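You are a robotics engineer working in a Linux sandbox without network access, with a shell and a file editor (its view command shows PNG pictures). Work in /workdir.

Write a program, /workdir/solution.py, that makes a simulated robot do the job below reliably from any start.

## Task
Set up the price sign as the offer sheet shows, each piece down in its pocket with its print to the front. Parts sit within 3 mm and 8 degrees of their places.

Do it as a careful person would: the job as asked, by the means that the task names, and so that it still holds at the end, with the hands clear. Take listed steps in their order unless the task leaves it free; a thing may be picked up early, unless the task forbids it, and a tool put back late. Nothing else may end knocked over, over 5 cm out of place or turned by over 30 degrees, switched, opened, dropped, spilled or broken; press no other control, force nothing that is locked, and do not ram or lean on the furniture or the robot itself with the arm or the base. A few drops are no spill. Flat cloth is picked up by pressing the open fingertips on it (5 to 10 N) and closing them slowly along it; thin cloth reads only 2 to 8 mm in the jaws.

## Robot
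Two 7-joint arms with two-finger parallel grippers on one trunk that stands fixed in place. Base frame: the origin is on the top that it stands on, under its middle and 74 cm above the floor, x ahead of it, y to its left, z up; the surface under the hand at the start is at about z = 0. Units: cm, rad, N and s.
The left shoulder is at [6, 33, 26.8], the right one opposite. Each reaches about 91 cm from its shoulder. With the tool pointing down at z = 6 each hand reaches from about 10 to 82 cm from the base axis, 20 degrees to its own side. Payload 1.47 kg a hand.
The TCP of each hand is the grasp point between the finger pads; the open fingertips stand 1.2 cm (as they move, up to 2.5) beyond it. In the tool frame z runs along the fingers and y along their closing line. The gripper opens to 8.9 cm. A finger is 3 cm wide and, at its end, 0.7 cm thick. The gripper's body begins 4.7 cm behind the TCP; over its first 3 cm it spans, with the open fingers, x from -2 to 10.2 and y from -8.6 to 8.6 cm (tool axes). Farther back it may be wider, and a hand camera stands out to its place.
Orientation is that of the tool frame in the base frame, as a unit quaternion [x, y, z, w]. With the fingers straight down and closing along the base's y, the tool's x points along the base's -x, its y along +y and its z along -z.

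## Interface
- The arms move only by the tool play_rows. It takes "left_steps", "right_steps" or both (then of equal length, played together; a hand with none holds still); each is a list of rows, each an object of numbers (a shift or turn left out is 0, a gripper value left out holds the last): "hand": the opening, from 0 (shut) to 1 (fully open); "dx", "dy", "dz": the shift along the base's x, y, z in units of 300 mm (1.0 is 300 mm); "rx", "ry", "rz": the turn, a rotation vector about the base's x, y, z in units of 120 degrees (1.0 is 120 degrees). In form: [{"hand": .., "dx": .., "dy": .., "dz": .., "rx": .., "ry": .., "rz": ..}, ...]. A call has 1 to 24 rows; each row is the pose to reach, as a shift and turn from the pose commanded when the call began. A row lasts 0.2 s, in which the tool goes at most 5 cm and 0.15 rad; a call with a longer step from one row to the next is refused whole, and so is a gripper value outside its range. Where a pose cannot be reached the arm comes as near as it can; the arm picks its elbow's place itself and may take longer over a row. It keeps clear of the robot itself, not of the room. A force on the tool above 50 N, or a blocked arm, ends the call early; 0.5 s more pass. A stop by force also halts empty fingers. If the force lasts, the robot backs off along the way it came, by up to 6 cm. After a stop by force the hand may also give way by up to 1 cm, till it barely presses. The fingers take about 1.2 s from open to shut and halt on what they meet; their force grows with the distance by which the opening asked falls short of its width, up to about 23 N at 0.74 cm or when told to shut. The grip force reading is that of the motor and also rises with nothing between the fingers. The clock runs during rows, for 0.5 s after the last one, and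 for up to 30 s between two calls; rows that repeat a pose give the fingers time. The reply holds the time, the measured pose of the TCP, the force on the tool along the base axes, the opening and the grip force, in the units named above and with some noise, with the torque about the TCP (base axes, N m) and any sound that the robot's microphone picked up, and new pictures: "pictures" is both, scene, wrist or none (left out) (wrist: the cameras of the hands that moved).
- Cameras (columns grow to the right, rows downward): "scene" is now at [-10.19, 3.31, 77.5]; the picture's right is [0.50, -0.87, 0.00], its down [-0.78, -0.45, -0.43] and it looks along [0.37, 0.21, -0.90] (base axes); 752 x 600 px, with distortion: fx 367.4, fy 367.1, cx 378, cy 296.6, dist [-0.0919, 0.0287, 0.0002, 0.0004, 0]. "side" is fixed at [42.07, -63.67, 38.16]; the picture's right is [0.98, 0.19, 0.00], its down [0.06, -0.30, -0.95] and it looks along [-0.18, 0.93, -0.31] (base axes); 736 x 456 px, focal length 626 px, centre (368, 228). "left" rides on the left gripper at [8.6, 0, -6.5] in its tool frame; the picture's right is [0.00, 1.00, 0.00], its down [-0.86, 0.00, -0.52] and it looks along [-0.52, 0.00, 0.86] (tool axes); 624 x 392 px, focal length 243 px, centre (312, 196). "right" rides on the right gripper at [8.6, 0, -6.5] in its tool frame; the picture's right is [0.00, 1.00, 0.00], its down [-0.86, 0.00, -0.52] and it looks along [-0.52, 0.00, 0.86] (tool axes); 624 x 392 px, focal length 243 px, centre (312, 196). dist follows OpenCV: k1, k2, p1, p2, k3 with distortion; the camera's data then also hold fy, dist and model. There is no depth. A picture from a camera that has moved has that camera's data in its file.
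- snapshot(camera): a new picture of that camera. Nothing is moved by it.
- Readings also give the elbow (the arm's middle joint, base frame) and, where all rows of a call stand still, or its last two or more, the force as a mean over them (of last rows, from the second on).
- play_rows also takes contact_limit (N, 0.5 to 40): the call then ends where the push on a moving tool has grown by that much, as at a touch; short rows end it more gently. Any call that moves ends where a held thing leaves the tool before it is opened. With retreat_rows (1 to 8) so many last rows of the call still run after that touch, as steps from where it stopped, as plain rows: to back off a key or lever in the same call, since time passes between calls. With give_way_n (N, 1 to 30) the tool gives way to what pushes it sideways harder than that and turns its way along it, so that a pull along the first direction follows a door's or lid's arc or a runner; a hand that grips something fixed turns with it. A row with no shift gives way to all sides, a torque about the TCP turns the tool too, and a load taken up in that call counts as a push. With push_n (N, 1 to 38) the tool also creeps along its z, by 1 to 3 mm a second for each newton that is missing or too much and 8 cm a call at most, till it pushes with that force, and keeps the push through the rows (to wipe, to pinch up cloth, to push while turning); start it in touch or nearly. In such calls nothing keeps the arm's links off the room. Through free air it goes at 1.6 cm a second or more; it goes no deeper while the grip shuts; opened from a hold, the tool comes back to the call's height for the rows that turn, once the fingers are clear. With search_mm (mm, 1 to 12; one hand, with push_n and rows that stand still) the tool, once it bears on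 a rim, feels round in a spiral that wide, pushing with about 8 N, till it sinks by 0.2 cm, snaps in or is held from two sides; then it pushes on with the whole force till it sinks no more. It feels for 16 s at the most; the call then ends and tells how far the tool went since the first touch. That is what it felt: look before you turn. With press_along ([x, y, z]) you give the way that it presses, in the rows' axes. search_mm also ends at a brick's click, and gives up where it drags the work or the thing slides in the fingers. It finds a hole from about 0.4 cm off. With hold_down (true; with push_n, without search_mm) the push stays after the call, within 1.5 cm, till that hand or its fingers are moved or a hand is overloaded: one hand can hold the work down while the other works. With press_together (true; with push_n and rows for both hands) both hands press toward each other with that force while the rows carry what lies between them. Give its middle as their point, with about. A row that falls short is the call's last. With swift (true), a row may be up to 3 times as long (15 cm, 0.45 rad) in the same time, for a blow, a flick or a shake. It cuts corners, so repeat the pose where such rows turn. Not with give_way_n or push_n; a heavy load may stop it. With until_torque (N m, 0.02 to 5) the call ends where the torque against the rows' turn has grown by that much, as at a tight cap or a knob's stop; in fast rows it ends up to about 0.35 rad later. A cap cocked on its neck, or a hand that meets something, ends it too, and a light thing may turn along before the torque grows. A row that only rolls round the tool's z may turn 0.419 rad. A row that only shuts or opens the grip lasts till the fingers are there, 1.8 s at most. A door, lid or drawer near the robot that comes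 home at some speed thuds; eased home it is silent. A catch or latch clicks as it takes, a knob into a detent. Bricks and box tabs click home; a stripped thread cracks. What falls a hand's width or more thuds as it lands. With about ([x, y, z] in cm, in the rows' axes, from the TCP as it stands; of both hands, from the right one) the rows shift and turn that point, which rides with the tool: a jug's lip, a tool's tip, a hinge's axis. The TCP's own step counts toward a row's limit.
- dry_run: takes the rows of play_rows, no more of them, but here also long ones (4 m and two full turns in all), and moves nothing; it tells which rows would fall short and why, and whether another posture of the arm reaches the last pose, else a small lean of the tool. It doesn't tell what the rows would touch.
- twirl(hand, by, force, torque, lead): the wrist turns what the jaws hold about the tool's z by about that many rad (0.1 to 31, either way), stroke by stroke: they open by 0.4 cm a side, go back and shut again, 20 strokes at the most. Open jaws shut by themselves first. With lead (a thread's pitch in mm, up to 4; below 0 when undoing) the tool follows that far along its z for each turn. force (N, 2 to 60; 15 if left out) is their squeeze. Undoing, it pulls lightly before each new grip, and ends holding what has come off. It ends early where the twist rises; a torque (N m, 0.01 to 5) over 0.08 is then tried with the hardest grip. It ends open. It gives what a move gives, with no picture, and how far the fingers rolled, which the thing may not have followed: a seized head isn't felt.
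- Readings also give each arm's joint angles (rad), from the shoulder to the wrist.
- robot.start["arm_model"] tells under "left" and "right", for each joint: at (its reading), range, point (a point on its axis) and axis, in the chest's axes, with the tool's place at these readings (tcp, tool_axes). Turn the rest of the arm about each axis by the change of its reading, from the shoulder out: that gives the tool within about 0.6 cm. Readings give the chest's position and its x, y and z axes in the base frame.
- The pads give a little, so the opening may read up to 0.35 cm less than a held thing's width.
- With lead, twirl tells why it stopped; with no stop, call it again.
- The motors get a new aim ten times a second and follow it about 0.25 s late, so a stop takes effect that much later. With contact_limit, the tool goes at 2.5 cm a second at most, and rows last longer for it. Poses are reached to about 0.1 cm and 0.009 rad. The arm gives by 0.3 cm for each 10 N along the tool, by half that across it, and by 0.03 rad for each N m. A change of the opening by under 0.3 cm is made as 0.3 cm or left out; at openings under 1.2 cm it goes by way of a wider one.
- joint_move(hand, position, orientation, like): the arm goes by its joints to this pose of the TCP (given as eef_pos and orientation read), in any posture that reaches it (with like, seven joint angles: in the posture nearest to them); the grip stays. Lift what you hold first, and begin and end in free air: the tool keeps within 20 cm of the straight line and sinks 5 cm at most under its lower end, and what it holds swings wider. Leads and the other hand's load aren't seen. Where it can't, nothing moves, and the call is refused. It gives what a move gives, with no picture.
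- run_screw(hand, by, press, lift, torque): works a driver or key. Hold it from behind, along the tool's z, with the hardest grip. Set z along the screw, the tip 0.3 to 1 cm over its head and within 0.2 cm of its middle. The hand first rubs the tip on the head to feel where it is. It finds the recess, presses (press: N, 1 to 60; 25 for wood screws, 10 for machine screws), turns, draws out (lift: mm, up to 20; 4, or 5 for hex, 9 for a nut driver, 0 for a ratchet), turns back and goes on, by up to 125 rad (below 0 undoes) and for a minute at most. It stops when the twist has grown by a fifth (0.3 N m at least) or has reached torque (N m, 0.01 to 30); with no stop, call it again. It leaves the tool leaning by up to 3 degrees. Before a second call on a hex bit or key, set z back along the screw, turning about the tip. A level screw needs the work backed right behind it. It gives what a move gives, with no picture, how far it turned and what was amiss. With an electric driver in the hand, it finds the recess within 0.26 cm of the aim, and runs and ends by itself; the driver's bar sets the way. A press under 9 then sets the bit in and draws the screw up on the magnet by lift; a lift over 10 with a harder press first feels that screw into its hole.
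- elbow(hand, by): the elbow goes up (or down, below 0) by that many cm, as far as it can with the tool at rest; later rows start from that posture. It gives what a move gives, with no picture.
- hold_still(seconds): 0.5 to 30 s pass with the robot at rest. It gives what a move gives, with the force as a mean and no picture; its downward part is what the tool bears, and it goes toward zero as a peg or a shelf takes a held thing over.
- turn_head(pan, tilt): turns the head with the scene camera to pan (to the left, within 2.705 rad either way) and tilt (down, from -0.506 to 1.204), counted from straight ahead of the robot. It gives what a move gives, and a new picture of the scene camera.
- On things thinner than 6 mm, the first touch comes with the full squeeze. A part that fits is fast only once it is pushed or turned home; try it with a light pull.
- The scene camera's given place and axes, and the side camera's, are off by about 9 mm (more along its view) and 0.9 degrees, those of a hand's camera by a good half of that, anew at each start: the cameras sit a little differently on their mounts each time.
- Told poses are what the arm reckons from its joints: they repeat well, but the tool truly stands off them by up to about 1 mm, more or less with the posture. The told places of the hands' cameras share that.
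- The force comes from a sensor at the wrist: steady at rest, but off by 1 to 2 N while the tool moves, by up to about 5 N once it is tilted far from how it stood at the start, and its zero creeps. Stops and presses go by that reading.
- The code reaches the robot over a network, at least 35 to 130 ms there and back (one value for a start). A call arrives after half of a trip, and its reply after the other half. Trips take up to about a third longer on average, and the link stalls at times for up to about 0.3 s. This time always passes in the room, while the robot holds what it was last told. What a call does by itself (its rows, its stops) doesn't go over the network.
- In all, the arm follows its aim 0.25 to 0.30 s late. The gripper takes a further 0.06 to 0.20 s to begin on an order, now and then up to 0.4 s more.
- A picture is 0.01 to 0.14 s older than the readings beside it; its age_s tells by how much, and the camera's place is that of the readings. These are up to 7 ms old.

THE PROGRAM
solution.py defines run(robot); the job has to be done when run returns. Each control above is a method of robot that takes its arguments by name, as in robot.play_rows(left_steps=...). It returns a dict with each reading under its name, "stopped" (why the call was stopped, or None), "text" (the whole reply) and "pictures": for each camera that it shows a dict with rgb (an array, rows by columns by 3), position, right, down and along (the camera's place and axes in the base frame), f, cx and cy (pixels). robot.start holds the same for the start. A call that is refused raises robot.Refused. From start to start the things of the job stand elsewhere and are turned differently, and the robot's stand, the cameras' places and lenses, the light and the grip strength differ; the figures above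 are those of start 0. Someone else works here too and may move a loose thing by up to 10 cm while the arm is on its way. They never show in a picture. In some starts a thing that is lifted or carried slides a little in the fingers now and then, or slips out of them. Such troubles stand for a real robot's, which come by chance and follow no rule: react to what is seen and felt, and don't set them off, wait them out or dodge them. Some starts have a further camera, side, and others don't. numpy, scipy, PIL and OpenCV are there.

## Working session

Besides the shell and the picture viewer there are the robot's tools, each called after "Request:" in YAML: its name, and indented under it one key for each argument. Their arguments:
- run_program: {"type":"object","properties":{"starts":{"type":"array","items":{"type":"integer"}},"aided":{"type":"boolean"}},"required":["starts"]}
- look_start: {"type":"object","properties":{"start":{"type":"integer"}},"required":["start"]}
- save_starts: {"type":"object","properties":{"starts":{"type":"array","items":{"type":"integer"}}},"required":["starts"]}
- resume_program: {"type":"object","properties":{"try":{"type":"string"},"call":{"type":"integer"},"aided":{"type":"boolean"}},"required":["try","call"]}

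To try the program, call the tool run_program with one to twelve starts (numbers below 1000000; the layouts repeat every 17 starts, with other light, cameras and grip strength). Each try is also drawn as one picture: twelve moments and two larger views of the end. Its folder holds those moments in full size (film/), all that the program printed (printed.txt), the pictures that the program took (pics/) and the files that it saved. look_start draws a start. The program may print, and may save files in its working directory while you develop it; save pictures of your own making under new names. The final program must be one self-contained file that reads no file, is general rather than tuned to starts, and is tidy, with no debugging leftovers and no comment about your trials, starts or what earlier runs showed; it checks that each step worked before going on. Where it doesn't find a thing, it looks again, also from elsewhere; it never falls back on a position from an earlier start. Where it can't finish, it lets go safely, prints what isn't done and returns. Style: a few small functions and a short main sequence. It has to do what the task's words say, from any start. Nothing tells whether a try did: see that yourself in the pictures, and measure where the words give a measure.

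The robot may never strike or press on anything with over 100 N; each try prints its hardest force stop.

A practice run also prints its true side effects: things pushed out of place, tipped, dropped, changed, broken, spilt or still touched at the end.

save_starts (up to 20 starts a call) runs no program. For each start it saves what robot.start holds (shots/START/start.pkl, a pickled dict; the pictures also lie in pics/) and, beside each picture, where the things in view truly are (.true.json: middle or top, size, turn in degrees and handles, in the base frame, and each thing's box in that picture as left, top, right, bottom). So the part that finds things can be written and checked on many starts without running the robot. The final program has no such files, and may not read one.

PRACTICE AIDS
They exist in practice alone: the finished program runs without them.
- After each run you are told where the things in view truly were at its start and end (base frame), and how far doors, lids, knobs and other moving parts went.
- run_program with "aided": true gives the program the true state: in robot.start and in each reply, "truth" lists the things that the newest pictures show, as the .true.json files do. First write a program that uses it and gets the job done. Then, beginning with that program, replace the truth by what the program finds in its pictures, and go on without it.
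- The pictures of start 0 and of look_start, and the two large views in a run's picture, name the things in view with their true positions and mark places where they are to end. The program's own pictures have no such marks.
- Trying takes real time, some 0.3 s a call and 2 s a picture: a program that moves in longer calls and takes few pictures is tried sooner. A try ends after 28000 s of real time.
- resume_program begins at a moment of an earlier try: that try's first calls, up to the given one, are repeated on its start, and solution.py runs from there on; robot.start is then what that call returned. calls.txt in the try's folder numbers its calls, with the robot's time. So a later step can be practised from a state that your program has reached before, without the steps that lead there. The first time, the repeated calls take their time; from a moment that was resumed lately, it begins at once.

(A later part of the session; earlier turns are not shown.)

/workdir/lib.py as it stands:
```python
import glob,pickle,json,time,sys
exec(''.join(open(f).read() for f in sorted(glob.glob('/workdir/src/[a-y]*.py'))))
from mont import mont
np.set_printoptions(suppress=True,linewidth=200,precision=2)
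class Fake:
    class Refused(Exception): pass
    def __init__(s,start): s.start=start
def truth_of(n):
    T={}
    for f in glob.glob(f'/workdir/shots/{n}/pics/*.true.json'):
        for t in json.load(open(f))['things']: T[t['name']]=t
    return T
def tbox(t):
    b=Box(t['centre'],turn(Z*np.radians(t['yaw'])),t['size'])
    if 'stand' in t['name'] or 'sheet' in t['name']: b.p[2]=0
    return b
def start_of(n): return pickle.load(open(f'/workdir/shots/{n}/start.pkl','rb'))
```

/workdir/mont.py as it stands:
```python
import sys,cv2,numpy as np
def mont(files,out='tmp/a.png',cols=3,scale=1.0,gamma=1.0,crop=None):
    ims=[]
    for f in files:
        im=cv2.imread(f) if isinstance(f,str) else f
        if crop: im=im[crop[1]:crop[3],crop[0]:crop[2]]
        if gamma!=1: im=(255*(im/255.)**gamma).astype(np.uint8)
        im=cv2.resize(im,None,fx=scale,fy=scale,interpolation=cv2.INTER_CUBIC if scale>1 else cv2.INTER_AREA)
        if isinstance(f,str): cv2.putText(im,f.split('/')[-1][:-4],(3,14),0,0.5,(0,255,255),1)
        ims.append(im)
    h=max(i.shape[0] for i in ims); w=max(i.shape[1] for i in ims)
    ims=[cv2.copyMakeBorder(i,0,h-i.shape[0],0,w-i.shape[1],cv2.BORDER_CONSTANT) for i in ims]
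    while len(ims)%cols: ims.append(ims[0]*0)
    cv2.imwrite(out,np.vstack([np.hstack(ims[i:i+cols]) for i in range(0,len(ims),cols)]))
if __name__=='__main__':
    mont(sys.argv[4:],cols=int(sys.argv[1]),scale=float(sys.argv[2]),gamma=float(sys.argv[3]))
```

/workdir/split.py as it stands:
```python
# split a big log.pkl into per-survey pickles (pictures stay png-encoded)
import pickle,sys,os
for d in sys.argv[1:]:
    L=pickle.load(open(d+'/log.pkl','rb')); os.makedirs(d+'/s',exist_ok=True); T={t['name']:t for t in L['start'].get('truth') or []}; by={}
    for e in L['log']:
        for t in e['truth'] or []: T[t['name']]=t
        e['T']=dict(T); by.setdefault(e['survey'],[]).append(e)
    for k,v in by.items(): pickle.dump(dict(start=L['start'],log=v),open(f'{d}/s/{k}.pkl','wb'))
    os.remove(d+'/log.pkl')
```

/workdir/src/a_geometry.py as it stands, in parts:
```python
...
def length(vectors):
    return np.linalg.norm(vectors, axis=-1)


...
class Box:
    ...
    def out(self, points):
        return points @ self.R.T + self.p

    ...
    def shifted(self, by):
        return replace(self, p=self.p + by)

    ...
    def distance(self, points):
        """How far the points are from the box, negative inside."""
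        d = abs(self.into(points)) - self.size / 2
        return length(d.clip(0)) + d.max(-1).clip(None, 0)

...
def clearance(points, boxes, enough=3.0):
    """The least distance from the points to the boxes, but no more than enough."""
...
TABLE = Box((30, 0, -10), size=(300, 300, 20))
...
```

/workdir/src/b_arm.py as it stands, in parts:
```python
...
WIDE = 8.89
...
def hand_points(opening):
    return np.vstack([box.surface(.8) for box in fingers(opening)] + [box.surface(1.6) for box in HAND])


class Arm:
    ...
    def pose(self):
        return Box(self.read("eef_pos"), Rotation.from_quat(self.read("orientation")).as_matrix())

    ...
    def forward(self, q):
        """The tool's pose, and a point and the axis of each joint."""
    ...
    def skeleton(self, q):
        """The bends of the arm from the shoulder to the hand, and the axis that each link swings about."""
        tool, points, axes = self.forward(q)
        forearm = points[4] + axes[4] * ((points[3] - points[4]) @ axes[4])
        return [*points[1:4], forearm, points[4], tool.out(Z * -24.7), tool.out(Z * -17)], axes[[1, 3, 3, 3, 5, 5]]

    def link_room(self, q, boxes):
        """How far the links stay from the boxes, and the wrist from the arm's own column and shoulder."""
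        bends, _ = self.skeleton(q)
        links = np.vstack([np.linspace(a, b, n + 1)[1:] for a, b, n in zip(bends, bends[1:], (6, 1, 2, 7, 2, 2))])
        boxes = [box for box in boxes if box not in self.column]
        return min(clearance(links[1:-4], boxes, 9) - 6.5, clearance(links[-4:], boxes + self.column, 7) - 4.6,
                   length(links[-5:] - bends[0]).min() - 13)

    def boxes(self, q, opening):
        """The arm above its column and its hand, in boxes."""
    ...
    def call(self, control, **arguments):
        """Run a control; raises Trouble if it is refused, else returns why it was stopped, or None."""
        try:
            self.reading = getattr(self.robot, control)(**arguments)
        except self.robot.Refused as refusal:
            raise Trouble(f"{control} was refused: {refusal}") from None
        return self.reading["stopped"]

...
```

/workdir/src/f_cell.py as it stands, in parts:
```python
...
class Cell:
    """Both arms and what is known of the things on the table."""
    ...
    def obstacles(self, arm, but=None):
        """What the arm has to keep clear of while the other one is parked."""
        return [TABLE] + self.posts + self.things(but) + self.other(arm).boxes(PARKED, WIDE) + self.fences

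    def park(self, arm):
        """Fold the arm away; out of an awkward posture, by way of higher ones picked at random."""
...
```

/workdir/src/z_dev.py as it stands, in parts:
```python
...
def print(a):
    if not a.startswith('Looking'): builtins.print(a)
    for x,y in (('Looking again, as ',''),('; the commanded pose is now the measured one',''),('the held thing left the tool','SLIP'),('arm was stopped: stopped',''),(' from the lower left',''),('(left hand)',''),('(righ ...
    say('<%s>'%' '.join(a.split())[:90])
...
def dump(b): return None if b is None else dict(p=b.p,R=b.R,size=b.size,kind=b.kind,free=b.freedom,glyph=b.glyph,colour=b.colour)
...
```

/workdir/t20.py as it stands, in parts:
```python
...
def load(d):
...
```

Request:
run_program:
  starts: [22,13,18,2]
  aided: true

```text
start 22: the program ran to its end; ended at 924 s after 468 calls; force stops 0; side effects: none; picture: runs/016_start22/film.png
truly, at the start (base frame, cm): offer header middle [43.8, 32.5, 2.4], turned -178.0 degrees; cola plate middle [49.1, 23.8, 2.4], turned -60.0 degrees; number two block middle [20.2, -7.6, 2.4], turned -122.0 degrees; number eight block middle [14.3, -11.4, 2.4], turned 9.0 degrees; number zero block middle [40.4, -32.1, 2.4], turned -107.0 degrees; juice plate middle [37.9, 37.1, 2.4], turned 17.0 degrees; number four block middle [43.3, -5.5, 2.4], turned 81.0 degrees; number seven block middle [45.1, 2.4, 2.4], turned 106.0 degrees; number five block middle [15.4, -17.9, 2.4], turned 117.0 degrees; price sign stand middle [32.0, 5.3, 5.5], turned -90.0 degrees; number one block middle [31.2, -29.5, 2.4], turned -93.0 degrees; number three block middle [23.0, -22.0, 2.4], turned -90.0 degrees; water plate middle [32.5, 26.5,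 2.4], turned -85.0 degrees; offer sheet middle [65.6, 0.6, 13.3], turned -88.0 degrees; tea plate middle [23.2, 40.5, 2.4], turned -83.0 degrees
truly, at the end (base frame, cm): offer header middle [36.9, 5.2, 12.4], turned -90.0 degrees; cola plate middle [31.8, 12.1, 8.2], turned -90.0 degrees; number two block middle [31.8, 4.8, 8.2], turned -90.0 degrees; number eight block middle [31.9, -0.5, 8.2], turned -90.0 degrees; number zero block middle [31.8, -4.6, 8.2], turned -90.0 degrees; juice plate middle [26.9, 12.1, 4.0], turned -90.0 degrees; number four block middle [26.9, 4.8, 4.0], turned -90.0 degrees; number seven block middle [26.9, -0.4, 4.0], turned -90.0 degrees; number five block middle [26.9, -4.6, 4.0], turned -91.0 degrees; tea plate middle [23.2, 40.5, 2.4], turned -83.0 degrees
The sign is set up.

start 13: the program ran to its end; ended at 2421 s after 1308 calls; force stops 0; side effects: none; picture: runs/016_start13/film.png
truly, at the start (base frame, cm): offer header middle [46.7, 37.2, 2.4], turned -110.0 degrees; cola plate middle [15.2, 15.7, 2.4], turned -108.0 degrees; number two block middle [8.1, -18.4, 2.4], turned 173.0 degrees; number eight block middle [5.4, -6.9, 2.4], turned -51.0 degrees; number zero block middle [18.0, -11.6, 2.4], turned -170.0 degrees; juice plate middle [44.9, 3.1, 2.4], turned 1.0 degrees; number four block middle [18.8, 4.4, 2.4], turned -137.0 degrees; number seven block middle [50.0, -21.5, 2.4], turned 100.0 degrees; number five block middle [41.9, -4.2, 2.4], turned 88.0 degrees; price sign stand middle [32.0, 10.3, 5.5], turned -90.0 degrees; water plate middle [32.5, 31.5, 2.4], turned -85.0 degrees; number one block middle [31.2, -24.5, 2.4], turned -93.0 degrees; number three block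 middle [23.0, -17.0, 2.4], turned -90.0 degrees; offer sheet middle [65.4, 8.3, 13.3], turned -87.0 degrees; tea plate middle [23.2, 45.5, 2.4], turned -83.0 degrees
truly, at the end (base frame, cm): offer header middle [37.0, 10.3, 12.4], turned -90.0 degrees; cola plate middle [32.0, 17.4, 8.2], turned -90.0 degrees; number two block middle [31.9, 10.0, 8.2], turned -90.0 degrees; number eight block middle [31.9, 4.9, 8.2], turned -91.0 degrees; number zero block middle [31.9, 0.6, 8.2], turned -90.0 degrees; juice plate middle [27.0, 17.4, 4.0], turned -90.0 degrees; number four block middle [27.0, 10.1, 4.0], turned -90.0 degrees; number seven block middle [26.9, 4.9, 4.0], turned -90.0 degrees; number five block middle [27.0, 0.6, 4.0], turned -90.0 degrees; tea plate middle [23.2, 45.5, 2.4], turned -83.0 degrees
The sign is set up.

start 18: the program ran to its end; ended at 5129 s after 2849 calls; force stops 2, the hardest at 120 N; side effects: os three was pushed out of place; picture: runs/016_start18/film.png
truly, at the start (base frame, cm): offer header middle [46.6, 34.9, 2.4], turned 97.0 degrees; cola plate middle [29.7, 37.2, 2.4], turned -125.0 degrees; number two block middle [46.8, 12.5, 2.4], turned 73.0 degrees; number eight block middle [1.9, -17.3, 2.4], turned -165.0 degrees; number zero block middle [21.1, 3.8, 2.4], turned -28.0 degrees; juice plate middle [11.3, 21.2, 2.4], turned -31.0 degrees; number four block middle [21.5, -3.6, 2.4], turned 19.0 degrees; number seven block middle [7.5, -18.2, 2.4], turned -83.0 degrees; number five block middle [35.6, -13.3, 2.4], turned 60.0 degrees; price sign stand middle [32.0, 5.3, 5.5], turned -90.0 degrees; water plate middle [32.5, 26.5, 2.4], turned -85.0 degrees; tea plate middle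 [23.2, 40.5, 2.4], turned -83.0 degrees; number three block middle [23.0, -22.0, 2.4], turned -90.0 degrees; number one block middle [31.2, -29.5, 2.4], turned -93.0 degrees; offer sheet middle [67.4, 7.2, 13.3], turned -97.0 degrees
truly, at the end (base frame, cm): offer header middle [46.6, 34.9, 2.4], turned 97.0 degrees; cola plate middle [31.8, 12.2, 8.2], turned -91.0 degrees; number two block middle [28.9, 3.0, 3.2], turned -177.0 degrees; number eight block middle [1.9, -17.3, 2.4], turned -165.0 degrees; number zero block middle [21.1, 3.8, 2.4], turned -28.0 degrees; juice plate middle [26.8, 12.2, 4.0], turned -91.0 degrees; number four block middle [26.6, 5.0, 4.0], turned -91.0 degrees; number seven block middle [26.6, -0.3, 4.0], turned -91.0 degrees; number five block middle [26.6, -4.5, 4.0], turned -91.0 degrees; tea plate middle [23.2, 40.5, 2.4], turned -83.0 degrees
Not done: filling pocket 6 from the lower left; filling pocket 7 from the lower left; filling pocket 8 from the lower left; filling pocket 9 from the lower left; putting back the spare piece at [ 23. -22.].

start 2: the program ran to its end; ended at 896 s after 477 calls; force stops 0; side effects: none; picture: runs/016_start2/film.png
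truly, at the start (base frame, cm): offer header middle [34.3, 15.5, 2.4], turned -20.0 degrees; cola plate middle [61.7, 1.8, 2.4], turned -157.0 degrees; number two block middle [47.0, -17.9, 2.4], turned -152.0 degrees; number eight block middle [47.9, -40.6, 2.4], turned -82.0 degrees; number zero block middle [17.3, -23.4, 2.4], turned 35.0 degrees; juice plate middle [5.5, -10.1, 2.4], turned 51.0 degrees; number four block middle [19.8, -38.4, 2.4], turned 7.0 degrees; number seven block middle [41.4, -55.9, 2.4], turned -165.0 degrees; number five block middle [22.2, -12.3, 2.4], turned -71.0 degrees; price sign stand middle [32.0, -19.7, 5.5], turned -90.0 degrees; water plate middle [32.5, 1.5, 2.4], turned -85.0 degrees; offer sheet middle [65.7, -27.2, 13.3], turned -101.0 degrees; number one block middle [31.2, -54.5, 2.4], turned -93.0 degrees; number three block middle [23.0, -47.0, 2.4], turned -90.0 degrees; tea plate middle [23.2, 15.5, 2.4], turned -83.0 degrees
truly, at the end (base frame, cm): offer header middle [37.0, -19.6, 12.4], turned -90.0 degrees; cola plate middle [32.1, -12.6, 8.2], turned -90.0 degrees; number two block middle [32.1, -20.0, 8.2], turned -90.0 degrees; number eight block middle [32.0, -25.2, 8.2], turned -90.0 degrees; number zero block middle [32.1, -29.4, 8.2], turned -90.0 degrees; juice plate middle [27.0, -12.6, 4.0], turned -90.0 degrees; number four block middle [27.1, -20.0, 4.0], turned -90.0 degrees; number seven block middle [27.1, -25.2, 4.0], turned -90.0 degrees; number five block middle [27.0, -29.4, 4.0], turned -90.0 degrees; number three block middle [23.0, -47.0, 2.4], turned -90.0 degrees; number one block middle [31.2, -54.5, 2.4], turned -93.0 degrees
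The sign is set up.
```

```bash
cd /workdir; python3 split.py runs/016_start{22,13,18,2} >/dev/null; f(){ cut -c1-250 runs/016_start$1/out.txt | sed 's/\(REF \)\+/REF /g; s/\(short \)\+/short /g; s/ e0\.[01]//g'; }; f 18; f 13 | cut -c1-170
```

```text
S1 c0 [] jui(l30,0) <DROP[-6.7 -6.7 9.3].> 
S2 c79 [jui B?] jui:B>E(l30,0) <the left in row 5 : SLIP.> 
S3 c123 [jui B?] jui:B>E(r-45,0) 
S4 c171 [jui E] jui:E>P(l-45,0) fou sev(r-30,0) <DROP[ 9. -8.7 8.2].> 
S5 c251 [sev U at[ 9.  -8.8  2.4]] sev fiv <the right in row 24 : SLIP.> 
S6 c315 [fiv F] short fiv:F>U(r30,0) <the right in row 10 : SLIP.> 
S7 c364 [fiv F] REF R
S8 c648 [fiv F] REF R
S9 c931 [fiv F] REF R
S10 c1239 [fiv E] REF REF
S11 c1623 [] fiv col two <DROP[ 1.2 3.2 19.4].> 
S12 c1697 [n12 jui fou sev fiv col NONE eig zer off ] <no piece is to be seen for filling pocket 6.> 
S13 c1733 [n12 jui fou sev fiv col NONE eig zer off ] <no piece is to be seen for filling pocket 6.> 
S14 c1790 [n12 jui fou sev fiv col NONE eig zer off eig U mis0.27] <no piece is to be seen for filling pocket 6.> 
S15 c1849 [n12 jui fou sev fiv col NONE eig zer off ] <no piece is to be seen for filling pocket 6.> 
S16 c1915 [n12 jui fou sev fiv col NONE eig zer off ] <no piece is to be seen for filling pocket 6.> 
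S17 c1973 [n12 jui fou sev fiv col NONE eig zer off ] <no piece is to be seen for filling pocket 6.> 
S18 c2037 [n12 jui fou sev fiv col thr eig zer off thr U?|one U?] thr:U>U 
S19 c2117 [n12 jui fou sev fiv col NONE eig zer off ] <no piece is to be seen for filling pocket 6.> 
S20 c2155 [n12 jui fou sev fiv col NONE eig zer off ] <no piece is to be seen for filling pocket 6.> 
S21 c2214 [n12 jui fou sev fiv col NONE eig zer off ] <no piece is to be seen for filling pocket 6.> 
S22 c2272 [n12 jui fou sev fiv col NONE eig zer off ] <no piece is to be seen for filling pocket 6.> 
S23 c2331 [n12 jui fou sev fiv col NONE eig zer off ] <no piece is to be seen for filling pocket 6.> 
S24 c2390 [n12 jui fou sev fiv col NONE eig zer off ] <no piece is to be seen for filling pocket 6.> <Not done: filling pocket 6; filling pocket 7; filling pocket 8; filling pocket 9; putting > END t 5129.0 cpu 712 
 

S1 c0 REF [] jui <DROP[-7. -5. 18.4].> 
S2 c190 [] fou <DROP[ 0.3 -5. 8.3].> 
S3 c237 [] sev <DROP[ 6.4 -5. 9.8].> 
S4 c288 [sev E~36 at[ 5.3 -5.1  4.3]] sev:E~36>U(r45,0) 
S5 c350 [] sev <the piece has slipped out.> 
S6 c397 [] fiv <DROP[12.2 -4.6 9.3].> 
S7 c447 [fiv E] fiv:E>U(l30,0) 
S8 c502 [] fiv col res [-0.  -0.   0.6] REF DRAG [ 4.8 -1.3  0. ] c596 
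S9 c603 [] two:U>U(r-30,0) 
S10 c657 [] two res [ 0.  -0.1  0.6] REF eig(l15,-10) <DROP[ 7.8 -5.1 10.9].> 
S11 c774 [eig F] eig:F>P(l-30,0) search <a piece does not go down into its pocket.> 
S12 c825 [fou B? at[ 0.3 -9.5  0.7]|eig F e0.2] eig:F>P(l-30,0) fou:B>D(r30,0) <the right in row 8 : SLIP.> 
S13 c887 [eig U at[5.5 0.  8.2] mis0.22|fou B?] fou:B>E(r30,0) 
S14 c943 [fou E] fou:E>U(r30,0) <the right in row 9 : SLIP.> 
S15 c990 [fou E] fou:E>E 
S16 c1050 [fou E] fou:E>U(l30,0) 
S17 c1098 [] fou zer off res [-0.  -0.   0.6] 
S18 c1172 [] <The sign is set up.> END t 2421.4 cpu 490 
 
```

```bash
cd /workdir && sed 's/\(REF \)\+/REF /g; s/\(short \)\+/short /g' runs/016_start18/out.txt | sed -n '8,11p' | cut -c1-330; grep -c REF runs/016_start18/out.txt; grep -n -i "force\|stop" runs/016_start18/calls.txt | head; ls runs/016_start18; cat > t55.py <<'E'
from dbg import *
d='runs/016_start18'
for k in (7,8,9,10):
    L=pickle.load(open(f'{d}/s/{k}.pkl','rb'))
    for e in L['log'][-3:]:
        if e['tag']!='look_round': print(k,e['tag'],e['arm'],e['t'],e['q'].round(1),e['tool'][0].round(),e['tool'][1][:,2].round(1))
    T=L['log'][-1]['T']; print(T['number five block']['centre'])
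E
OMP_NUM_THREADS=1 python3 t55.py
```

```text
S7 c364 [fiv F e0.1] REF FORCE joint_move c648 stopped (right hand): the force on the tool passed its limit at 100 N (the readings are fr <the right : the force on the tool passed its limit at 100 N (the readings are from after t> 
S8 c648 [fiv F e0.1] REF FORCE joint_move c931 stopped (right hand): the force on the tool passed its limit at 120 N (the readings are fr <the right : the force on the tool passed its limit at 120 N (the readings are from after t> 
S9 c931 [fiv F e0.1] REF fiv:F>E(r30,0) 
S10 c1239 [fiv E e0.0] REF fiv:E>U(l30,0) 
4
calls.txt
film
film.png
out.txt
pics
printed.txt
s
solution.py
[27.7, -17.0, 0.7]
[27.7, -17.0, 0.7]
9 take right 2516.1 [ 0.1 -0.2  0.9  2.7 -0.4  0.9 -0.7] [ 27. -16.   7.] [ 0.2 -0.5 -0.9]
9 transfer right 2530.5 [ 0.   0.4 -0.1  2.1  0.7  1.6 -2.7] [ 40. -20.  11.] [-0.6  0.6 -0.5]
[38.0, -17.9, 1.6]
10 take left 3432.8 [ 0.9  0.9  0.5  1.3 -0.8  1.4 -0.8] [ 37. -19.   8.] [ 0.4  0.4 -0.9]
10 transfer left 3451.2 [ 2.1  0.6 -0.9  2.  -1.   0.7  2.1] [ 36. -18.  14.] [ 0.9 -0.  -0.5]
[38.0, -18.0, 2.4]
```

```bash
cd /workdir && sed -n '364,660p' runs/016_start18/calls.txt | awk '{k=$4; if(k!=p){if(p)printf "%s x%d (%s) ",p,n,t; n=0}; n++; p=k; t=$2} END{print p,n}' | sed 's/joint_move x[0-9] ([0-9.]*) snapshot x1 ([0-9.]*) //g' | cut -c1-600; sed -n '640,650p' runs/016_start18/calls.txt | tr '\n' ';'; sed -n 8p runs/016_start18/out.txt | grep -o REF | wc -l; ls runs/016_start18/film; sed -n 8p runs/016_start18/out.txt | sed 's/REF //g' | cut -c1-100
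```

```text
play_rows x2 (702.6) snapshot x1 (702.7) play_rows x9 (730.7) play_rows x1 (756.0) joint_move x249 (1381.2) play_rows x1 (1382.0) joint_move 1
640 1326.6 s joint_move;641 1329.6 s joint_move;642 1334.4 s joint_move;643 1336.6 s joint_move;644 1339.4 s joint_move;645 1342.0 s joint_move;646 1346.3 s joint_move;647 1348.5 s joint_move;648 1351.3 s joint_move;649 1353.2 s joint_move;650 1356.2 s joint_move;72
00_0s.png
01_105s.png
02_235s.png
03_459s.png
04_889s.png
05_1221s.png
06_1850s.png
07_2524s.png
08_3275s.png
09_3841s.png
10_4485s.png
11_5129s.png
S7 c364 [fiv F e0.1] FORCE joint_move c648 stopped (right hand): the force on the tool passed its li
```

```bash
cd /workdir && python3 - <<'E'
import cv2,numpy as np
ims=[cv2.imread('runs/016_start18/film/'+n) for n in('04_889s.png','05_1221s.png','06_1850s.png','08_3275s.png')]
print(ims[0].shape); ims=[cv2.resize(i,None,fx=620/i.shape[1],fy=620/i.shape[1],interpolation=cv2.INTER_AREA) for i in ims]
cv2.imwrite('/tmp/z.png',np.vstack([np.hstack(ims[:2]),np.hstack(ims[2:])]))
E
cat > t55.py <<'E'
from dbg import *
for k in (6,7,8,9):
    L=pickle.load(open(f'runs/016_start18/s/{k}.pkl','rb'))
    for e in L['log'][:1]+L['log'][-2:]: print(k,e['tag'],e['arm'],e['t'],e['q'].round(1),e['tool'][0].round(),'other',e['oq'].round(1))
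E
OMP_NUM_THREADS=1 python3 t55.py
```

```text
(400, 640, 3)
6 look_round left 630.6 [-0.4 -0.1  0.   1.9  0.   1.4  0.5] [47. 50. 33.] other [-1.5 -0.7  0.   2.3  0.   1.5 -0. ]
6 look_round right 669.6 [-1.4 -0.7 -0.   2.4  0.1  1.6  0.9] [ 13. -56.  33.] other [-1.5 -0.7  0.   2.3  0.   1.5 -0. ]
6 take right 702.6 [ 1.6 -0.8 -0.9  3.   2.  -0.4  0.5] [ 25. -18.   7.] other [-1.5 -0.7  0.   2.3  0.   1.5 -0. ]
7 look_round left 737.8 [-0.6 -0.   0.1  1.8 -0.   1.4  0.7] [48. 56. 33.] other [-1.5 -0.7  0.   2.3  0.   1.5 -0. ]
7 look_round right 771.1 [ 1.1 -0.6 -0.   2.3  0.1  1.5 -1.8] [19. -5. 33.] other [-1.5 -0.7  0.   2.3  0.   1.5 -0. ]
7 look_round right 775.7 [-1.4 -0.7 -0.   2.3  0.   1.7  0.3] [  9. -55.  33.] other [-1.5 -0.7  0.   2.3  0.   1.5 -0. ]
8 look_round left 1391.1 [-0.5 -0.2  0.   1.9 -0.   1.4  0.7] [45. 52. 33.] other [-1.5 -0.7  0.   2.3  0.   1.5 -0. ]
8 look_round right 1429.9 [ 1.1 -0.7 -0.   2.3  0.1  1.5 -1.4] [18. -7. 33.] other [-1.5 -0.7  0.   2.3  0.   1.5 -0. ]
8 look_round right 1434.6 [-1.3 -0.6 -0.   2.3  0.1  1.6  0.7] [ 15. -57.  33.] other [-1.5 -0.7  0.   2.3  0.   1.5 -0. ]
9 look_round left 2033.8 [-0.4 -0.2 -0.   2.   0.   1.4  0.4] [43. 51. 33.] other [-1.5 -0.7  0.   2.3  0.   1.5 -0. ]
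9 take right 2516.1 [ 0.1 -0.2  0.9  2.7 -0.4  0.9 -0.7] [ 27. -16.   7.] other [-1.5 -0.7  0.   2.3  0.   1.5 -0. ]
9 transfer right 2530.5 [ 0.   0.4 -0.1  2.1  0.7  1.6 -2.7] [ 40. -20.  11.] other [-1.5 -0.7  0.   2.3  0.   1.5 -0. ]
```

View /tmp/z.png

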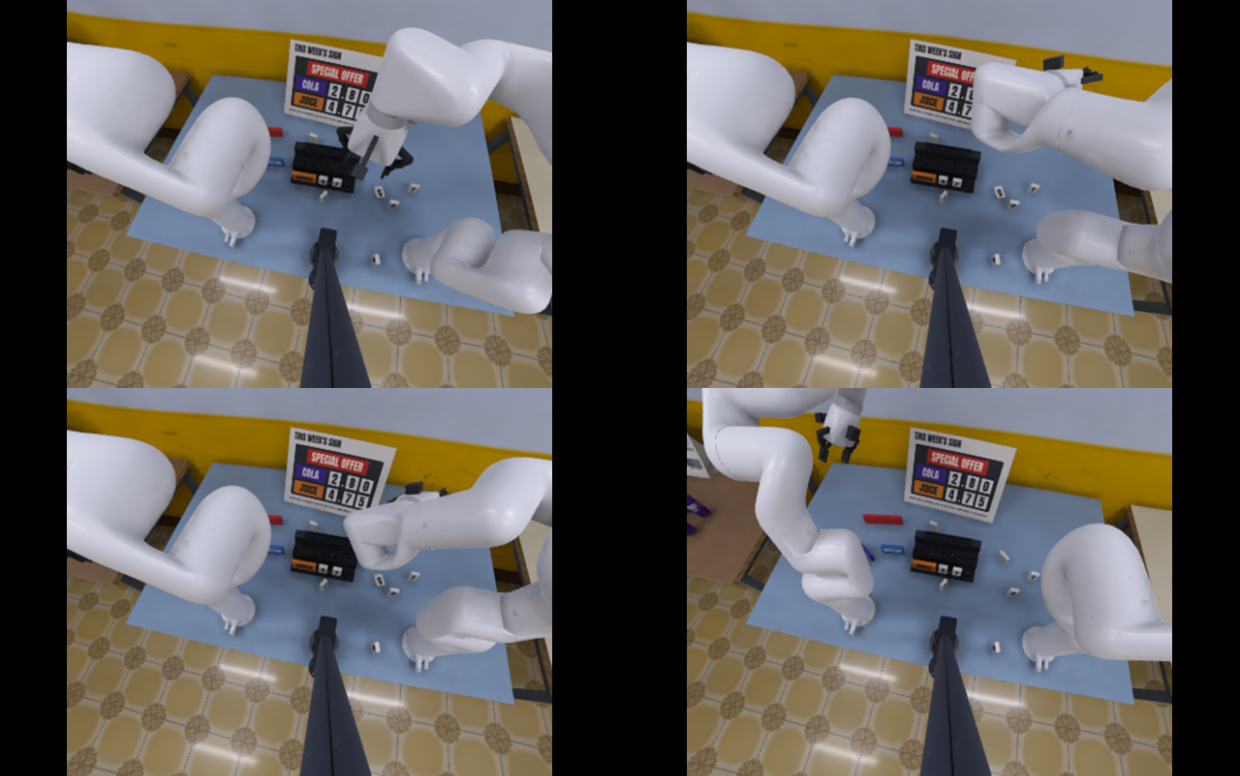

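```bash
cd /workdir && cat > solution.py <<'E'
import cv2
def run(robot):
    s=robot.start
    print({k:s.get(k) for k in ('t','stopped','right_eef_pos','right_orientation','right_joint angles','right_force','right_ft_torque','right_elbow')})
    for c in ('scene','right'):
        cv2.imwrite(c+'_now.png',robot.snapshot(camera=c)['pictures'][c]['rgb'][:,:,::-1])
E
```

```text
(no output)
```

Request:
resume_program:
  try: "016_start18"
  call: 648

```text
start 18: the program ran to its end; ended at 1353 s after 2 calls; force stops 0; side effects: none; picture: runs/017_start18/film.png
truly, at the start (base frame, cm): offer header middle [46.6, 34.9, 2.4], turned 97.0 degrees; cola plate middle [29.7, 37.2, 2.4], turned -125.0 degrees; number two block middle [46.8, 12.5, 2.4], turned 73.0 degrees; number eight block middle [1.9, -17.3, 2.4], turned -165.0 degrees; number zero block middle [21.1, 3.8, 2.4], turned -28.0 degrees; juice plate middle [11.3, 21.2, 2.4], turned -31.0 degrees; number four block middle [21.5, -3.6, 2.4], turned 19.0 degrees; number seven block middle [7.5, -18.2, 2.4], turned -83.0 degrees; number five block middle [35.6, -13.3, 2.4], turned 60.0 degrees; price sign stand middle [32.0, 5.3, 5.5], turned -90.0 degrees; water plate middle [32.5, 26.5, 2.4], turned -85.0 degrees; tea plate middle [23.2, 40.5, 2.4], turned -83.0 degrees; number three block middle [23.0, -22.0, 2.4], turned -90.0 degrees; number one block middle [31.2, -29.5, 2.4], turned -93.0 degrees; offer sheet middle [67.4, 7.2, 13.3], turned -97.0 degrees
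truly, at the end (base frame, cm): offer header middle [46.6, 34.9, 2.4], turned 97.0 degrees; cola plate middle [29.7, 37.2, 2.4], turned -125.0 degrees; number two block middle [46.8, 12.5, 2.4], turned 73.0 degrees; number eight block middle [1.9, -17.3, 2.4], turned -165.0 degrees; number zero block middle [21.1, 3.8, 2.4], turned -28.0 degrees; juice plate middle [27.0, 12.3, 4.0], turned -90.0 degrees; number four block middle [27.0, 5.0, 4.0], turned -91.0 degrees; number seven block middle [27.0, -0.2, 4.0], turned -90.0 degrees; number five block middle [27.7, -17.0, 0.7], turned 110.0 degrees; tea plate middle [23.2, 40.5, 2.4], turned -83.0 degrees
{'t': 1353.2, 'stopped': None, 'right_eef_pos': [36.53, -37.43, 62.06], 'right_orientation': [0.436, 0.556, -0.053, 0.705], 'right_joint angles': [0.744, -0.503, 0.035, 2.1, 1.587, -1.513, 2.187], 'right_force': [-0.1, -0.4, 0.5], 'right_ft_torque': [0.04, 0.08, 0.08], 'right_elbow': [-1.11, -39.31, 55.0]}
```

Request:
resume_program:
  try: "016_start18"
  call: 647

```text
start 18: the program ran to its end; ended at 1351 s after 2 calls; force stops 0; side effects: none; picture: runs/018_start18/film.png
truly, at the start (base frame, cm): offer header middle [46.6, 34.9, 2.4], turned 97.0 degrees; cola plate middle [29.7, 37.2, 2.4], turned -125.0 degrees; number two block middle [46.8, 12.5, 2.4], turned 73.0 degrees; number eight block middle [1.9, -17.3, 2.4], turned -165.0 degrees; number zero block middle [21.1, 3.8, 2.4], turned -28.0 degrees; juice plate middle [11.3, 21.2, 2.4], turned -31.0 degrees; number four block middle [21.5, -3.6, 2.4], turned 19.0 degrees; number seven block middle [7.5, -18.2, 2.4], turned -83.0 degrees; number five block middle [35.6, -13.3, 2.4], turned 60.0 degrees;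 price sign stand middle [32.0, 5.3, 5.5], turned -90.0 degrees; water plate middle [32.5, 26.5, 2.4], turned -85.0 degrees; tea plate middle [23.2, 40.5, 2.4], turned -83.0 degrees; number three block middle [23.0, -22.0, 2.4], turned -90.0 degrees; number one block middle [31.2, -29.5, 2.4], turned -93.0 degrees; offer sheet middle [67.4, 7.2, 13.3], turned -97.0 degrees
truly, at the end (base frame, cm): offer header middle [46.6, 34.9, 2.4], turned 97.0 degrees; cola plate middle [29.7, 37.2, 2.4], turned -125.0 degrees; number two block middle [46.8, 12.5, 2.4], turned 73.0 degrees; number eight block middle [1.9, -17.3, 2.4], turned -165.0 degrees; number zero block middle [21.1, 3.8, 2.4], turned -28.0 degrees; juice plate middle [27.0, 12.3, 4.0], turned -90.0 degrees; number four block middle [27.0, 5.0, 4.0], turned -91.0 degrees; number seven block middle [27.0, -0.2, 4.0], turned -90.0 degrees; number five block middle [27.7, -17.0, 0.7], turned 110.0 degrees; tea plate middle [23.2, 40.5, 2.4], turned -83.0 degrees; price sign stand middle [32.0, 5.3, 5.5], turned -90.0 degrees; number one block middle [31.2, -29.5, 2.4], turned -93.0 degrees; offer sheet middle [67.4, 7.2, 13.3], turned -97.0 degrees
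{'t': 1350.5, 'stopped': None, 'right_eef_pos': [45.46, -13.64, 41.75], 'right_orientation': [-0.244, 0.543, -0.236, 0.768], 'right_joint angles': [-0.845, -0.042, 1.637, 2.745, 0.648, -1.529, 2.21], 'right_force': [0.0, -0.1, 0.5], 'right_ft_torque': [-0.01, 0.09, 0.02], 'right_elbow': [8.89, -28.41, 56.1]}
```

```bash
cd /workdir; grep -n -E " 13(7[0-9]|8[0-4])\." runs/016_start18/calls.txt | tr '\n' ';'; head -3 runs/016_start18/calls.txt; cat > t56.py <<'E'
from lib import *
c=Cell(Fake(start_of(1))); a=c.arms[1]
for q in ([0.744,-0.503,0.035,2.1,1.587,-1.513,2.187],[-0.845,-0.042,1.637,2.745,0.648,-1.529,2.21]):
    q=np.array(q); t=a.forward(q)[0]; B=a.boxes(q,WIDE); print(t.p,[round(b.distance(t.out(hand_points(WIDE))).min(),1) for b in B[:5]])
print(a.low,a.high)
E
python3 t56.py
```

```text
656:656 1372.9 s joint_move;657:657 1379.4 s joint_move;658:658 1381.2 s joint_move;659:659 1382.0 s play_rows;1 1.4 s play_rows
2 3.8 s joint_move
3 6.0 s joint_move
[ 36.54 -37.38  62.01] [np.float64(24.5), np.float64(22.8), np.float64(18.2), np.float64(16.8), np.float64(4.1)]
[ 45.44 -13.61  41.75] [np.float64(16.3), np.float64(20.7), np.float64(20.3), np.float64(16.7), np.float64(2.8)]
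[-2.99 -1.1  -2.99  0.01 -2.99 -1.6  -2.99] [2.99 2.   2.99 3.1  2.99 3.05 2.99]
```

Request:
resume_program:
  try: "016_start18"
  call: 657

```text
start 18: the program ran to its end; ended at 1381 s after 2 calls; force stops 0; side effects: none; picture: runs/019_start18/film.png
truly, at the start (base frame, cm): offer header middle [46.6, 34.9, 2.4], turned 97.0 degrees; cola plate middle [29.7, 37.2, 2.4], turned -125.0 degrees; number two block middle [46.8, 12.5, 2.4], turned 73.0 degrees; number eight block middle [1.9, -17.3, 2.4], turned -165.0 degrees; number zero block middle [21.1, 3.8, 2.4], turned -28.0 degrees; juice plate middle [11.3, 21.2, 2.4], turned -31.0 degrees; number four block middle [21.5, -3.6, 2.4], turned 19.0 degrees; number seven block middle [7.5, -18.2, 2.4], turned -83.0 degrees; number five block middle [35.6, -13.3, 2.4], turned 60.0 degrees; price sign stand middle [32.0, 5.3, 5.5], turned -90.0 degrees; water plate middle [32.5, 26.5, 2.4], turned -85.0 degrees; tea plate middle [23.2, 40.5, 2.4], turned -83.0 degrees; number three block middle [23.0, -22.0, 2.4], turned -90.0 degrees; number one block middle [31.2, -29.5, 2.4], turned -93.0 degrees; offer sheet middle [67.4, 7.2, 13.3], turned -97.0 degrees
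truly, at the end (base frame, cm): offer header middle [46.6, 34.9, 2.4], turned 97.0 degrees; cola plate middle [29.7, 37.2, 2.4], turned -125.0 degrees; number two block middle [46.8, 12.5, 2.4], turned 73.0 degrees; number eight block middle [1.9, -17.3, 2.4], turned -165.0 degrees; number zero block middle [21.1, 3.8, 2.4], turned -28.0 degrees; juice plate middle [27.0, 12.3, 4.0], turned -90.0 degrees; number four block middle [27.0, 5.0, 4.0], turned -91.0 degrees; number seven block middle [27.0, -0.2, 4.0], turned -90.0 degrees; number five block middle [27.7, -17.0, 0.7], turned 110.0 degrees; offer sheet middle [67.4, 7.2, 13.3], turned -97.0 degrees; price sign stand middle [32.0, 5.3, 5.5], turned -90.0 degrees; tea plate middle [23.2, 40.5, 2.4], turned -83.0 degrees
{'t': 1381.1, 'stopped': None, 'right_eef_pos': [48.09, 6.44, 42.57], 'right_orientation': [-0.614, 0.011, -0.458, 0.643], 'right_joint angles': [0.833, -0.195, -0.154, 2.365, 2.81, 0.878, -1.923], 'right_force': [0.0, -0.3, 0.2], 'right_ft_torque': [-0.03, 0.04, -0.01], 'right_elbow': [6.19, -34.01, 56.6]}
```

Request:
resume_program:
  try: "016_start18"
  call: 658

```text
start 18: the program ran to its end; ended at 1383 s after 2 calls; force stops 1, the hardest at 107 N; side effects: os stand is still touched; picture: runs/020_start18/film.png
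truly, at the start (base frame, cm): offer header middle [46.6, 34.9, 2.4], turned 97.0 degrees; cola plate middle [29.7, 37.2, 2.4], turned -125.0 degrees; number two block middle [46.8, 12.5, 2.4], turned 73.0 degrees; number eight block middle [1.9, -17.3, 2.4], turned -165.0 degrees; number zero block middle [21.1, 3.8, 2.4], turned -28.0 degrees; juice plate middle [11.3, 21.2, 2.4], turned -31.0 degrees; number four block middle [21.5, -3.6, 2.4], turned 19.0 degrees; number seven block middle [7.5, -18.2, 2.4], turned -83.0 degrees; number five block middle [35.6, -13.3, 2.4], turned 60.0 degrees; price sign stand middle [32.0, 5.3, 5.5], turned -90.0 degrees; water plate middle [32.5, 26.5, 2.4], turned -85.0 degrees; tea plate middle [23.2, 40.5, 2.4], turned -83.0 degrees; number three block middle [23.0, -22.0, 2.4], turned -90.0 degrees; number one block middle [31.2, -29.5, 2.4], turned -93.0 degrees; offer sheet middle [67.4, 7.2, 13.3], turned -97.0 degrees
truly, at the end (base frame, cm): offer header middle [46.6, 34.9, 2.4], turned 97.0 degrees; cola plate middle [29.7, 37.2, 2.4], turned -125.0 degrees; number two block middle [46.8, 12.5, 2.4], turned 73.0 degrees; number eight block middle [1.9, -17.3, 2.4], turned -165.0 degrees; number zero block middle [21.1, 3.8, 2.4], turned -28.0 degrees; juice plate middle [26.9, 12.3, 4.0], turned -90.0 degrees; number four block middle [26.9, 5.0, 4.0], turned -91.0 degrees; number seven block middle [26.9, -0.2, 4.0], turned -91.0 degrees; number five block middle [27.7, -17.0, 0.7], turned 110.0 degrees; price sign stand middle [31.9, 5.3, 5.5], turned -90.0 degrees; water plate middle [32.5, 26.5, 2.4], turned -85.0 degrees; offer sheet middle [67.4, 7.2, 13.3], turned -97.0 degrees; number three block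 middle [23.0, -22.0, 2.4], turned -90.0 degrees; number one block middle [31.2, -29.5, 2.4], turned -93.0 degrees; tea plate middle [23.2, 40.5, 2.4], turned -83.0 degrees
{'t': 1382.9, 'stopped': 'stopped (right hand): the force on the tool passed its limit at 107 N (the readings are from after the stop); the commanded pose is now the measured one', 'right_eef_pos': [40.66, 4.61, 14.98], 'right_orientation': [0.842, -0.233, 0.113, -0.472], 'right_joint angles': [0.761, 0.035, 0.037, 2.438, 2.522, 0.396, -1.098], 'right_force': [1.9, -2.6, 6.6], 'right_ft_torque': [-0.32, 0.06, 0.08], 'right_elbow': [10.39, -28.61, 55.9]}
```

```bash
cd /workdir && cat src/[a-y]*.py > solution.py && cat >> solution.py <<'E'

import pickle
def run(robot):
    c=Cell(robot); a=c.arms[1]; c.park(c.arms[0]); B=c.obstacles(a)+[TABLE.shifted(Z*30)]; r=np.random.default_rng(1); L=[]
    lo=np.array([-1.5,-1.1,-1.7,1.5,-2.99,-1.6,-2.99]); hi=np.array([1.9,.8,1.7,3.1,2.99,2.2,2.99]); target=None
    while len(L)<900:
        here=a.joints
        if target is None or abs(target-here).max()<.1: target=r.uniform(lo,hi)
        q=here+(target-here)/max(1,abs(target-here).max()/.7); t=a.forward(q)[0]
        if min(a.link_room(q,B[:-1]),clearance(t.out(hand_points(WIDE)),B)-1)<0 and (t.p[2]<a.pose.p[2]+3 or a.pose.p[2]>35): target=None; continue
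        try: res=a.call("joint_move",hand=a.name,position=t.p.tolist(),like=q.tolist(),orientation=Rotation.from_matrix(t.R).as_quat().tolist()) or ''
        except Trouble as e: res=str(e)
        L.append((here,q,a.joints,res,a.reading['t']))
        if res or abs(a.joints-q).max()>.1: target=None
    pickle.dump(L,open('jm.pkl','wb'))
E
```

```text
(no output)
```

Request:
run_program:
  starts: [1]
  aided: true

```text
start 1: the program ran to its end; ended at 1586 s after 901 calls; force stops 0; side effects: none; picture: runs/021_start1/film.png
truly, at the start (base frame, cm): offer header middle [46.6, 34.9, 2.4], turned 97.0 degrees; cola plate middle [29.7, 37.2, 2.4], turned -125.0 degrees; number two block middle [46.8, 12.5, 2.4], turned 73.0 degrees; number eight block middle [1.9, -17.3, 2.4], turned -165.0 degrees; number zero block middle [21.1, 3.8, 2.4], turned -28.0 degrees; juice plate middle [11.3, 21.2, 2.4], turned -31.0 degrees; number four block middle [21.5, -3.6, 2.4], turned 19.0 degrees; number seven block middle [7.5, -18.2, 2.4], turned -83.0 degrees; number five block middle [35.6, -13.3, 2.4], turned 60.0 degrees; water plate middle [32.5, 26.5, 2.4], turned -85.0 degrees; offer sheet middle [67.4, 7.2, 13.3], turned -97.0 degrees; price sign stand middle [32.0, 5.3, 5.5], turned -90.0 degrees; tea plate middle [23.2, 40.5, 2.4], turned -83.0 degrees; number one block middle [31.2, -29.5, 2.4], turned -93.0 degrees; number three block middle [23.0, -22.0, 2.4], turned -90.0 degrees
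truly, at the end (base frame, cm): offer header middle [46.6, 34.9, 2.4], turned 97.0 degrees; cola plate middle [29.7, 37.2, 2.4], turned -125.0 degrees; number two block middle [46.8, 12.5, 2.4], turned 73.0 degrees; number eight block middle [1.9, -17.3, 2.4], turned -165.0 degrees; number zero block middle [21.1, 3.8, 2.4], turned -28.0 degrees; juice plate middle [11.3, 21.2, 2.4], turned -31.0 degrees; number four block middle [21.5, -3.6, 2.4], turned 19.0 degrees; number seven block middle [7.5, -18.2, 2.4], turned -83.0 degrees; number five block middle [35.6, -13.3, 2.4], turned 60.0 degrees; tea plate middle [23.2, 40.5, 2.4], turned -83.0 degrees
```

```bash
cd /workdir && export OMP_NUM_THREADS=1; cat > t57.py <<'E'
from lib import *
L=pickle.load(open('runs/021_start1/jm.pkl','rb')); c=Cell(Fake(start_of(1))); a=c.arms[1]
kind=np.array(['ref' if r[3] else 'sub' if abs(r[2]-r[1]).max()>.1 else 'ok' for r in L]); print(collections.Counter(kind.tolist()),collections.Counter(r[3][22:90] for r in L))
Q=np.array([r[1] for r in L])
def selfroom(q):
    t=a.forward(q)[0]; H=t.out(hand_points(WIDE)); b,_=a.skeleton(q)
    seg=lambda P,u,v:length(P-(u+np.outer(((P-u)@(v-u)/((v-u)@(v-u))).clip(0,1),v-u))).min()
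    W=np.linspace(b[4],b[6],5)
    return [seg(H,b[3],b[4]),seg(H,b[0],b[1]),seg(H,a.base,b[0]),seg(W,b[0],b[1]),seg(W,a.base,b[0]),length(b[2][:2]-a.base[:2])]
F=np.c_[Q,[selfroom(q) for q in Q]]; np.set_printoptions(precision=1)
ok=F[kind=='ok']; print('ok min',ok.min(0)); print('ok max',ok.max(0)); print('ok 3%',np.percentile(ok,3,0))
for lo in np.arange(-1.6,.1,.2): m=(Q[:,5]>=lo)&(Q[:,5]<lo+.2); print('j6 %.1f'%lo,[int((kind[m]==k).sum()) for k in('ok','sub','ref')],end='; ')
print()
for i in np.flatnonzero((kind!='ok')&(Q[:,5]>-.6))[:32]: print(kind[i],F[i],'%.1f'%abs(L[i][2]-L[i][1]).max())
E
python3 t57.py
```

```text
Counter({'ok': 790, 'sub': 83, 'ref': 27}) Counter({'': 873, ': it found no way there; nothing moved': 27})
ok min [-1.5 -1.1 -1.7  1.5 -2.9 -1.6 -2.9  9.1 16.5 16.5 18.2 18.2  0.2]
ok max [ 2.3  0.5  1.7  3.   2.6  2.1  2.9 10.5 50.6 61.8 40.4 55.3 25.4]
ok 3% [-1.1 -1.  -1.4  1.6 -2.4 -1.2 -2.2  9.7 30.2 31.  30.1 30.5  1.6]
j6 -1.6 [6, 0, 0]; j6 -1.4 [11, 2, 2]; j6 -1.2 [35, 4, 3]; j6 -1.0 [38, 7, 1]; j6 -0.8 [52, 4, 0]; j6 -0.6 [53, 5, 2]; j6 -0.4 [56, 15, 1]; j6 -0.2 [49, 12, 6]; j6 -0.0 [76, 3, 2]; 
sub [-0.3 -0.1 -0.3  2.  -0.9  0.3 -0.5 10.  47.5 50.2 39.7 45.8  2.9] 0.1
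sub [-0.5 -0.  -0.5  2.1  0.9 -0.1  1.3  9.8 47.  49.3 39.1 43.9  4.3] 0.1
sub [-1.1 -0.7 -0.7  2.  -1.1  0.6  2.8 10.3 46.1 48.1 39.6 45.3 16.6] 0.2
sub [-0.2  0.  -0.6  1.9  0.7 -0.1  0.7  9.8 49.2 54.  40.1 47.1  5.8] 0.2
sub [-0.4  0.1 -0.2  2.1 -0.6 -0.2 -0.2 10.4 48.  51.  39.  43.6  7.4] 0.1
sub [-0.1 -0.  -0.   2.   0.4 -0.2  0.3 10.3 49.2 54.  39.8 46.   4.7] 0.2
sub [ 0.2 -0.1 -0.3  1.9 -1.2  0.1  0.4 10.2 49.3 52.9 40.2 47.7  3.6] 0.1
sub [ 0.3 -0.  -0.7  2.1 -0.7  0.1  1.1  9.7 46.4 48.  38.3 42.   4.4] 0.2
sub [ 1.5 -0.9 -0.4  2.2  2.2  0.  -1.4  9.8 40.1 40.1 37.4 40.4 19.3] 0.1
sub [-0.  -0.7  0.3  1.9  0.  -0.2 -0.5 10.  50.1 57.1 40.3 48.3 15.3] 0.1
sub [-0.3 -0.1 -0.1  2.2  0.5 -0.5  0.4 10.2 45.8 47.6 37.1 39.9  3.6] 0.1
sub [ 0.1 -0.1 -0.5  2.2 -0.1 -0.6 -1.8  9.8 47.6 50.9 38.  41.5  3.4] 0.1
sub [ 0.1 -0.3 -1.1  2.1  0.6 -0.2 -1.1  9.7 47.6 49.9 38.6 42.7  8.3] 0.1
sub [-0.4  0.5  1.2  1.6 -2.3 -0.3  2.2  9.7 46.2 51.6 40.3 52.6 15.6] 0.1
sub [ 1.8 -1.1 -0.2  2.  -2.3  1.2 -0.9  9.7 46.8 53.2 39.9 46.4 23.6] 0.6
sub [ 0.4  0.1 -1.2  1.8  2.7  1.4  1.9  9.8 46.2 58.7 40.4 50.5  6.9] 0.1
sub [-1.3 -0.  -0.4  1.9  1.9  0.7 -0.6 10.  49.6 53.1 40.3 48.2  4.2] 0.2
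sub [-1.1 -0.   0.   1.8  2.   1.2 -0.3 10.3 48.5 55.8 40.4 50.5  4.1] 0.4
sub [ 0.   0.  -0.2  1.9  1.4  1.1 -0.7  9.9 46.4 50.4 40.2 47.6  6.2] 0.3
sub [ 0.1 -0.7 -0.8  2.1  0.9  0.6 -2.1  9.7 45.  46.2 38.6 42.8 16.2] 0.1
sub [-0.2 -0.5 -0.2  2.2 -1.2 -0.2  2.3  9.7 43.9 44.8 37.6 40.8  8.4] 0.2
sub [ 0.4 -0.   0.7  1.8 -0.1  0.8 -2.3  9.7 46.6 50.2 40.4 50.1  4.5] 0.1
sub [ 0.8 -0.   0.4  1.9 -0.5  0.4 -1.6  9.9 48.8 53.2 40.3 48.3  5.2] 0.2
ref [ 1.2  0.3  0.3  1.9 -1.  -0.4  1.2  9.7 47.  53.8 40.1 47.5 12.3] 0.7
sub [ 0.7 -0.6 -1.3  1.7  1.9  1.2 -1.6  9.8 46.6 54.9 40.4 50.9 15.2] 0.1
sub [ 0.3 -1.  -1.2  1.5  2.2 -0.3  0.1 10.4 45.7 52.5 40.2 54.6 24.9] 0.1
sub [-0.7 -0.4  0.1  2.1  1.  -0.2 -0.8  9.7 46.4 48.2 38.2 41.8  5.7] 0.1
sub [ 0.2  0.1  0.5  1.7  1.6  0.7  0.2 10.4 49.  56.7 40.3 52.3  7.4] 0.1
sub [ 0.7 -0.  -0.3  2.1  1.4 -0.   0.9  9.7 45.5 46.9 39.2 44.   4.9] 0.2
sub [ 1.6 -0.5 -0.2  1.9 -0.2 -0.2  2.   9.7 49.8 56.1 40.1 47.5 10.7] 0.1
sub [ 0.1  0.   0.   2.1  0.9 -0.   0.9  9.7 47.7 49.9 39.2 44.2  5.9] 0.4
sub [ 0.9 -0.4 -0.8  1.6  0.6 -0.3 -2.7 10.1 49.1 61.1 40.3 53.   8.7] 0.2
```

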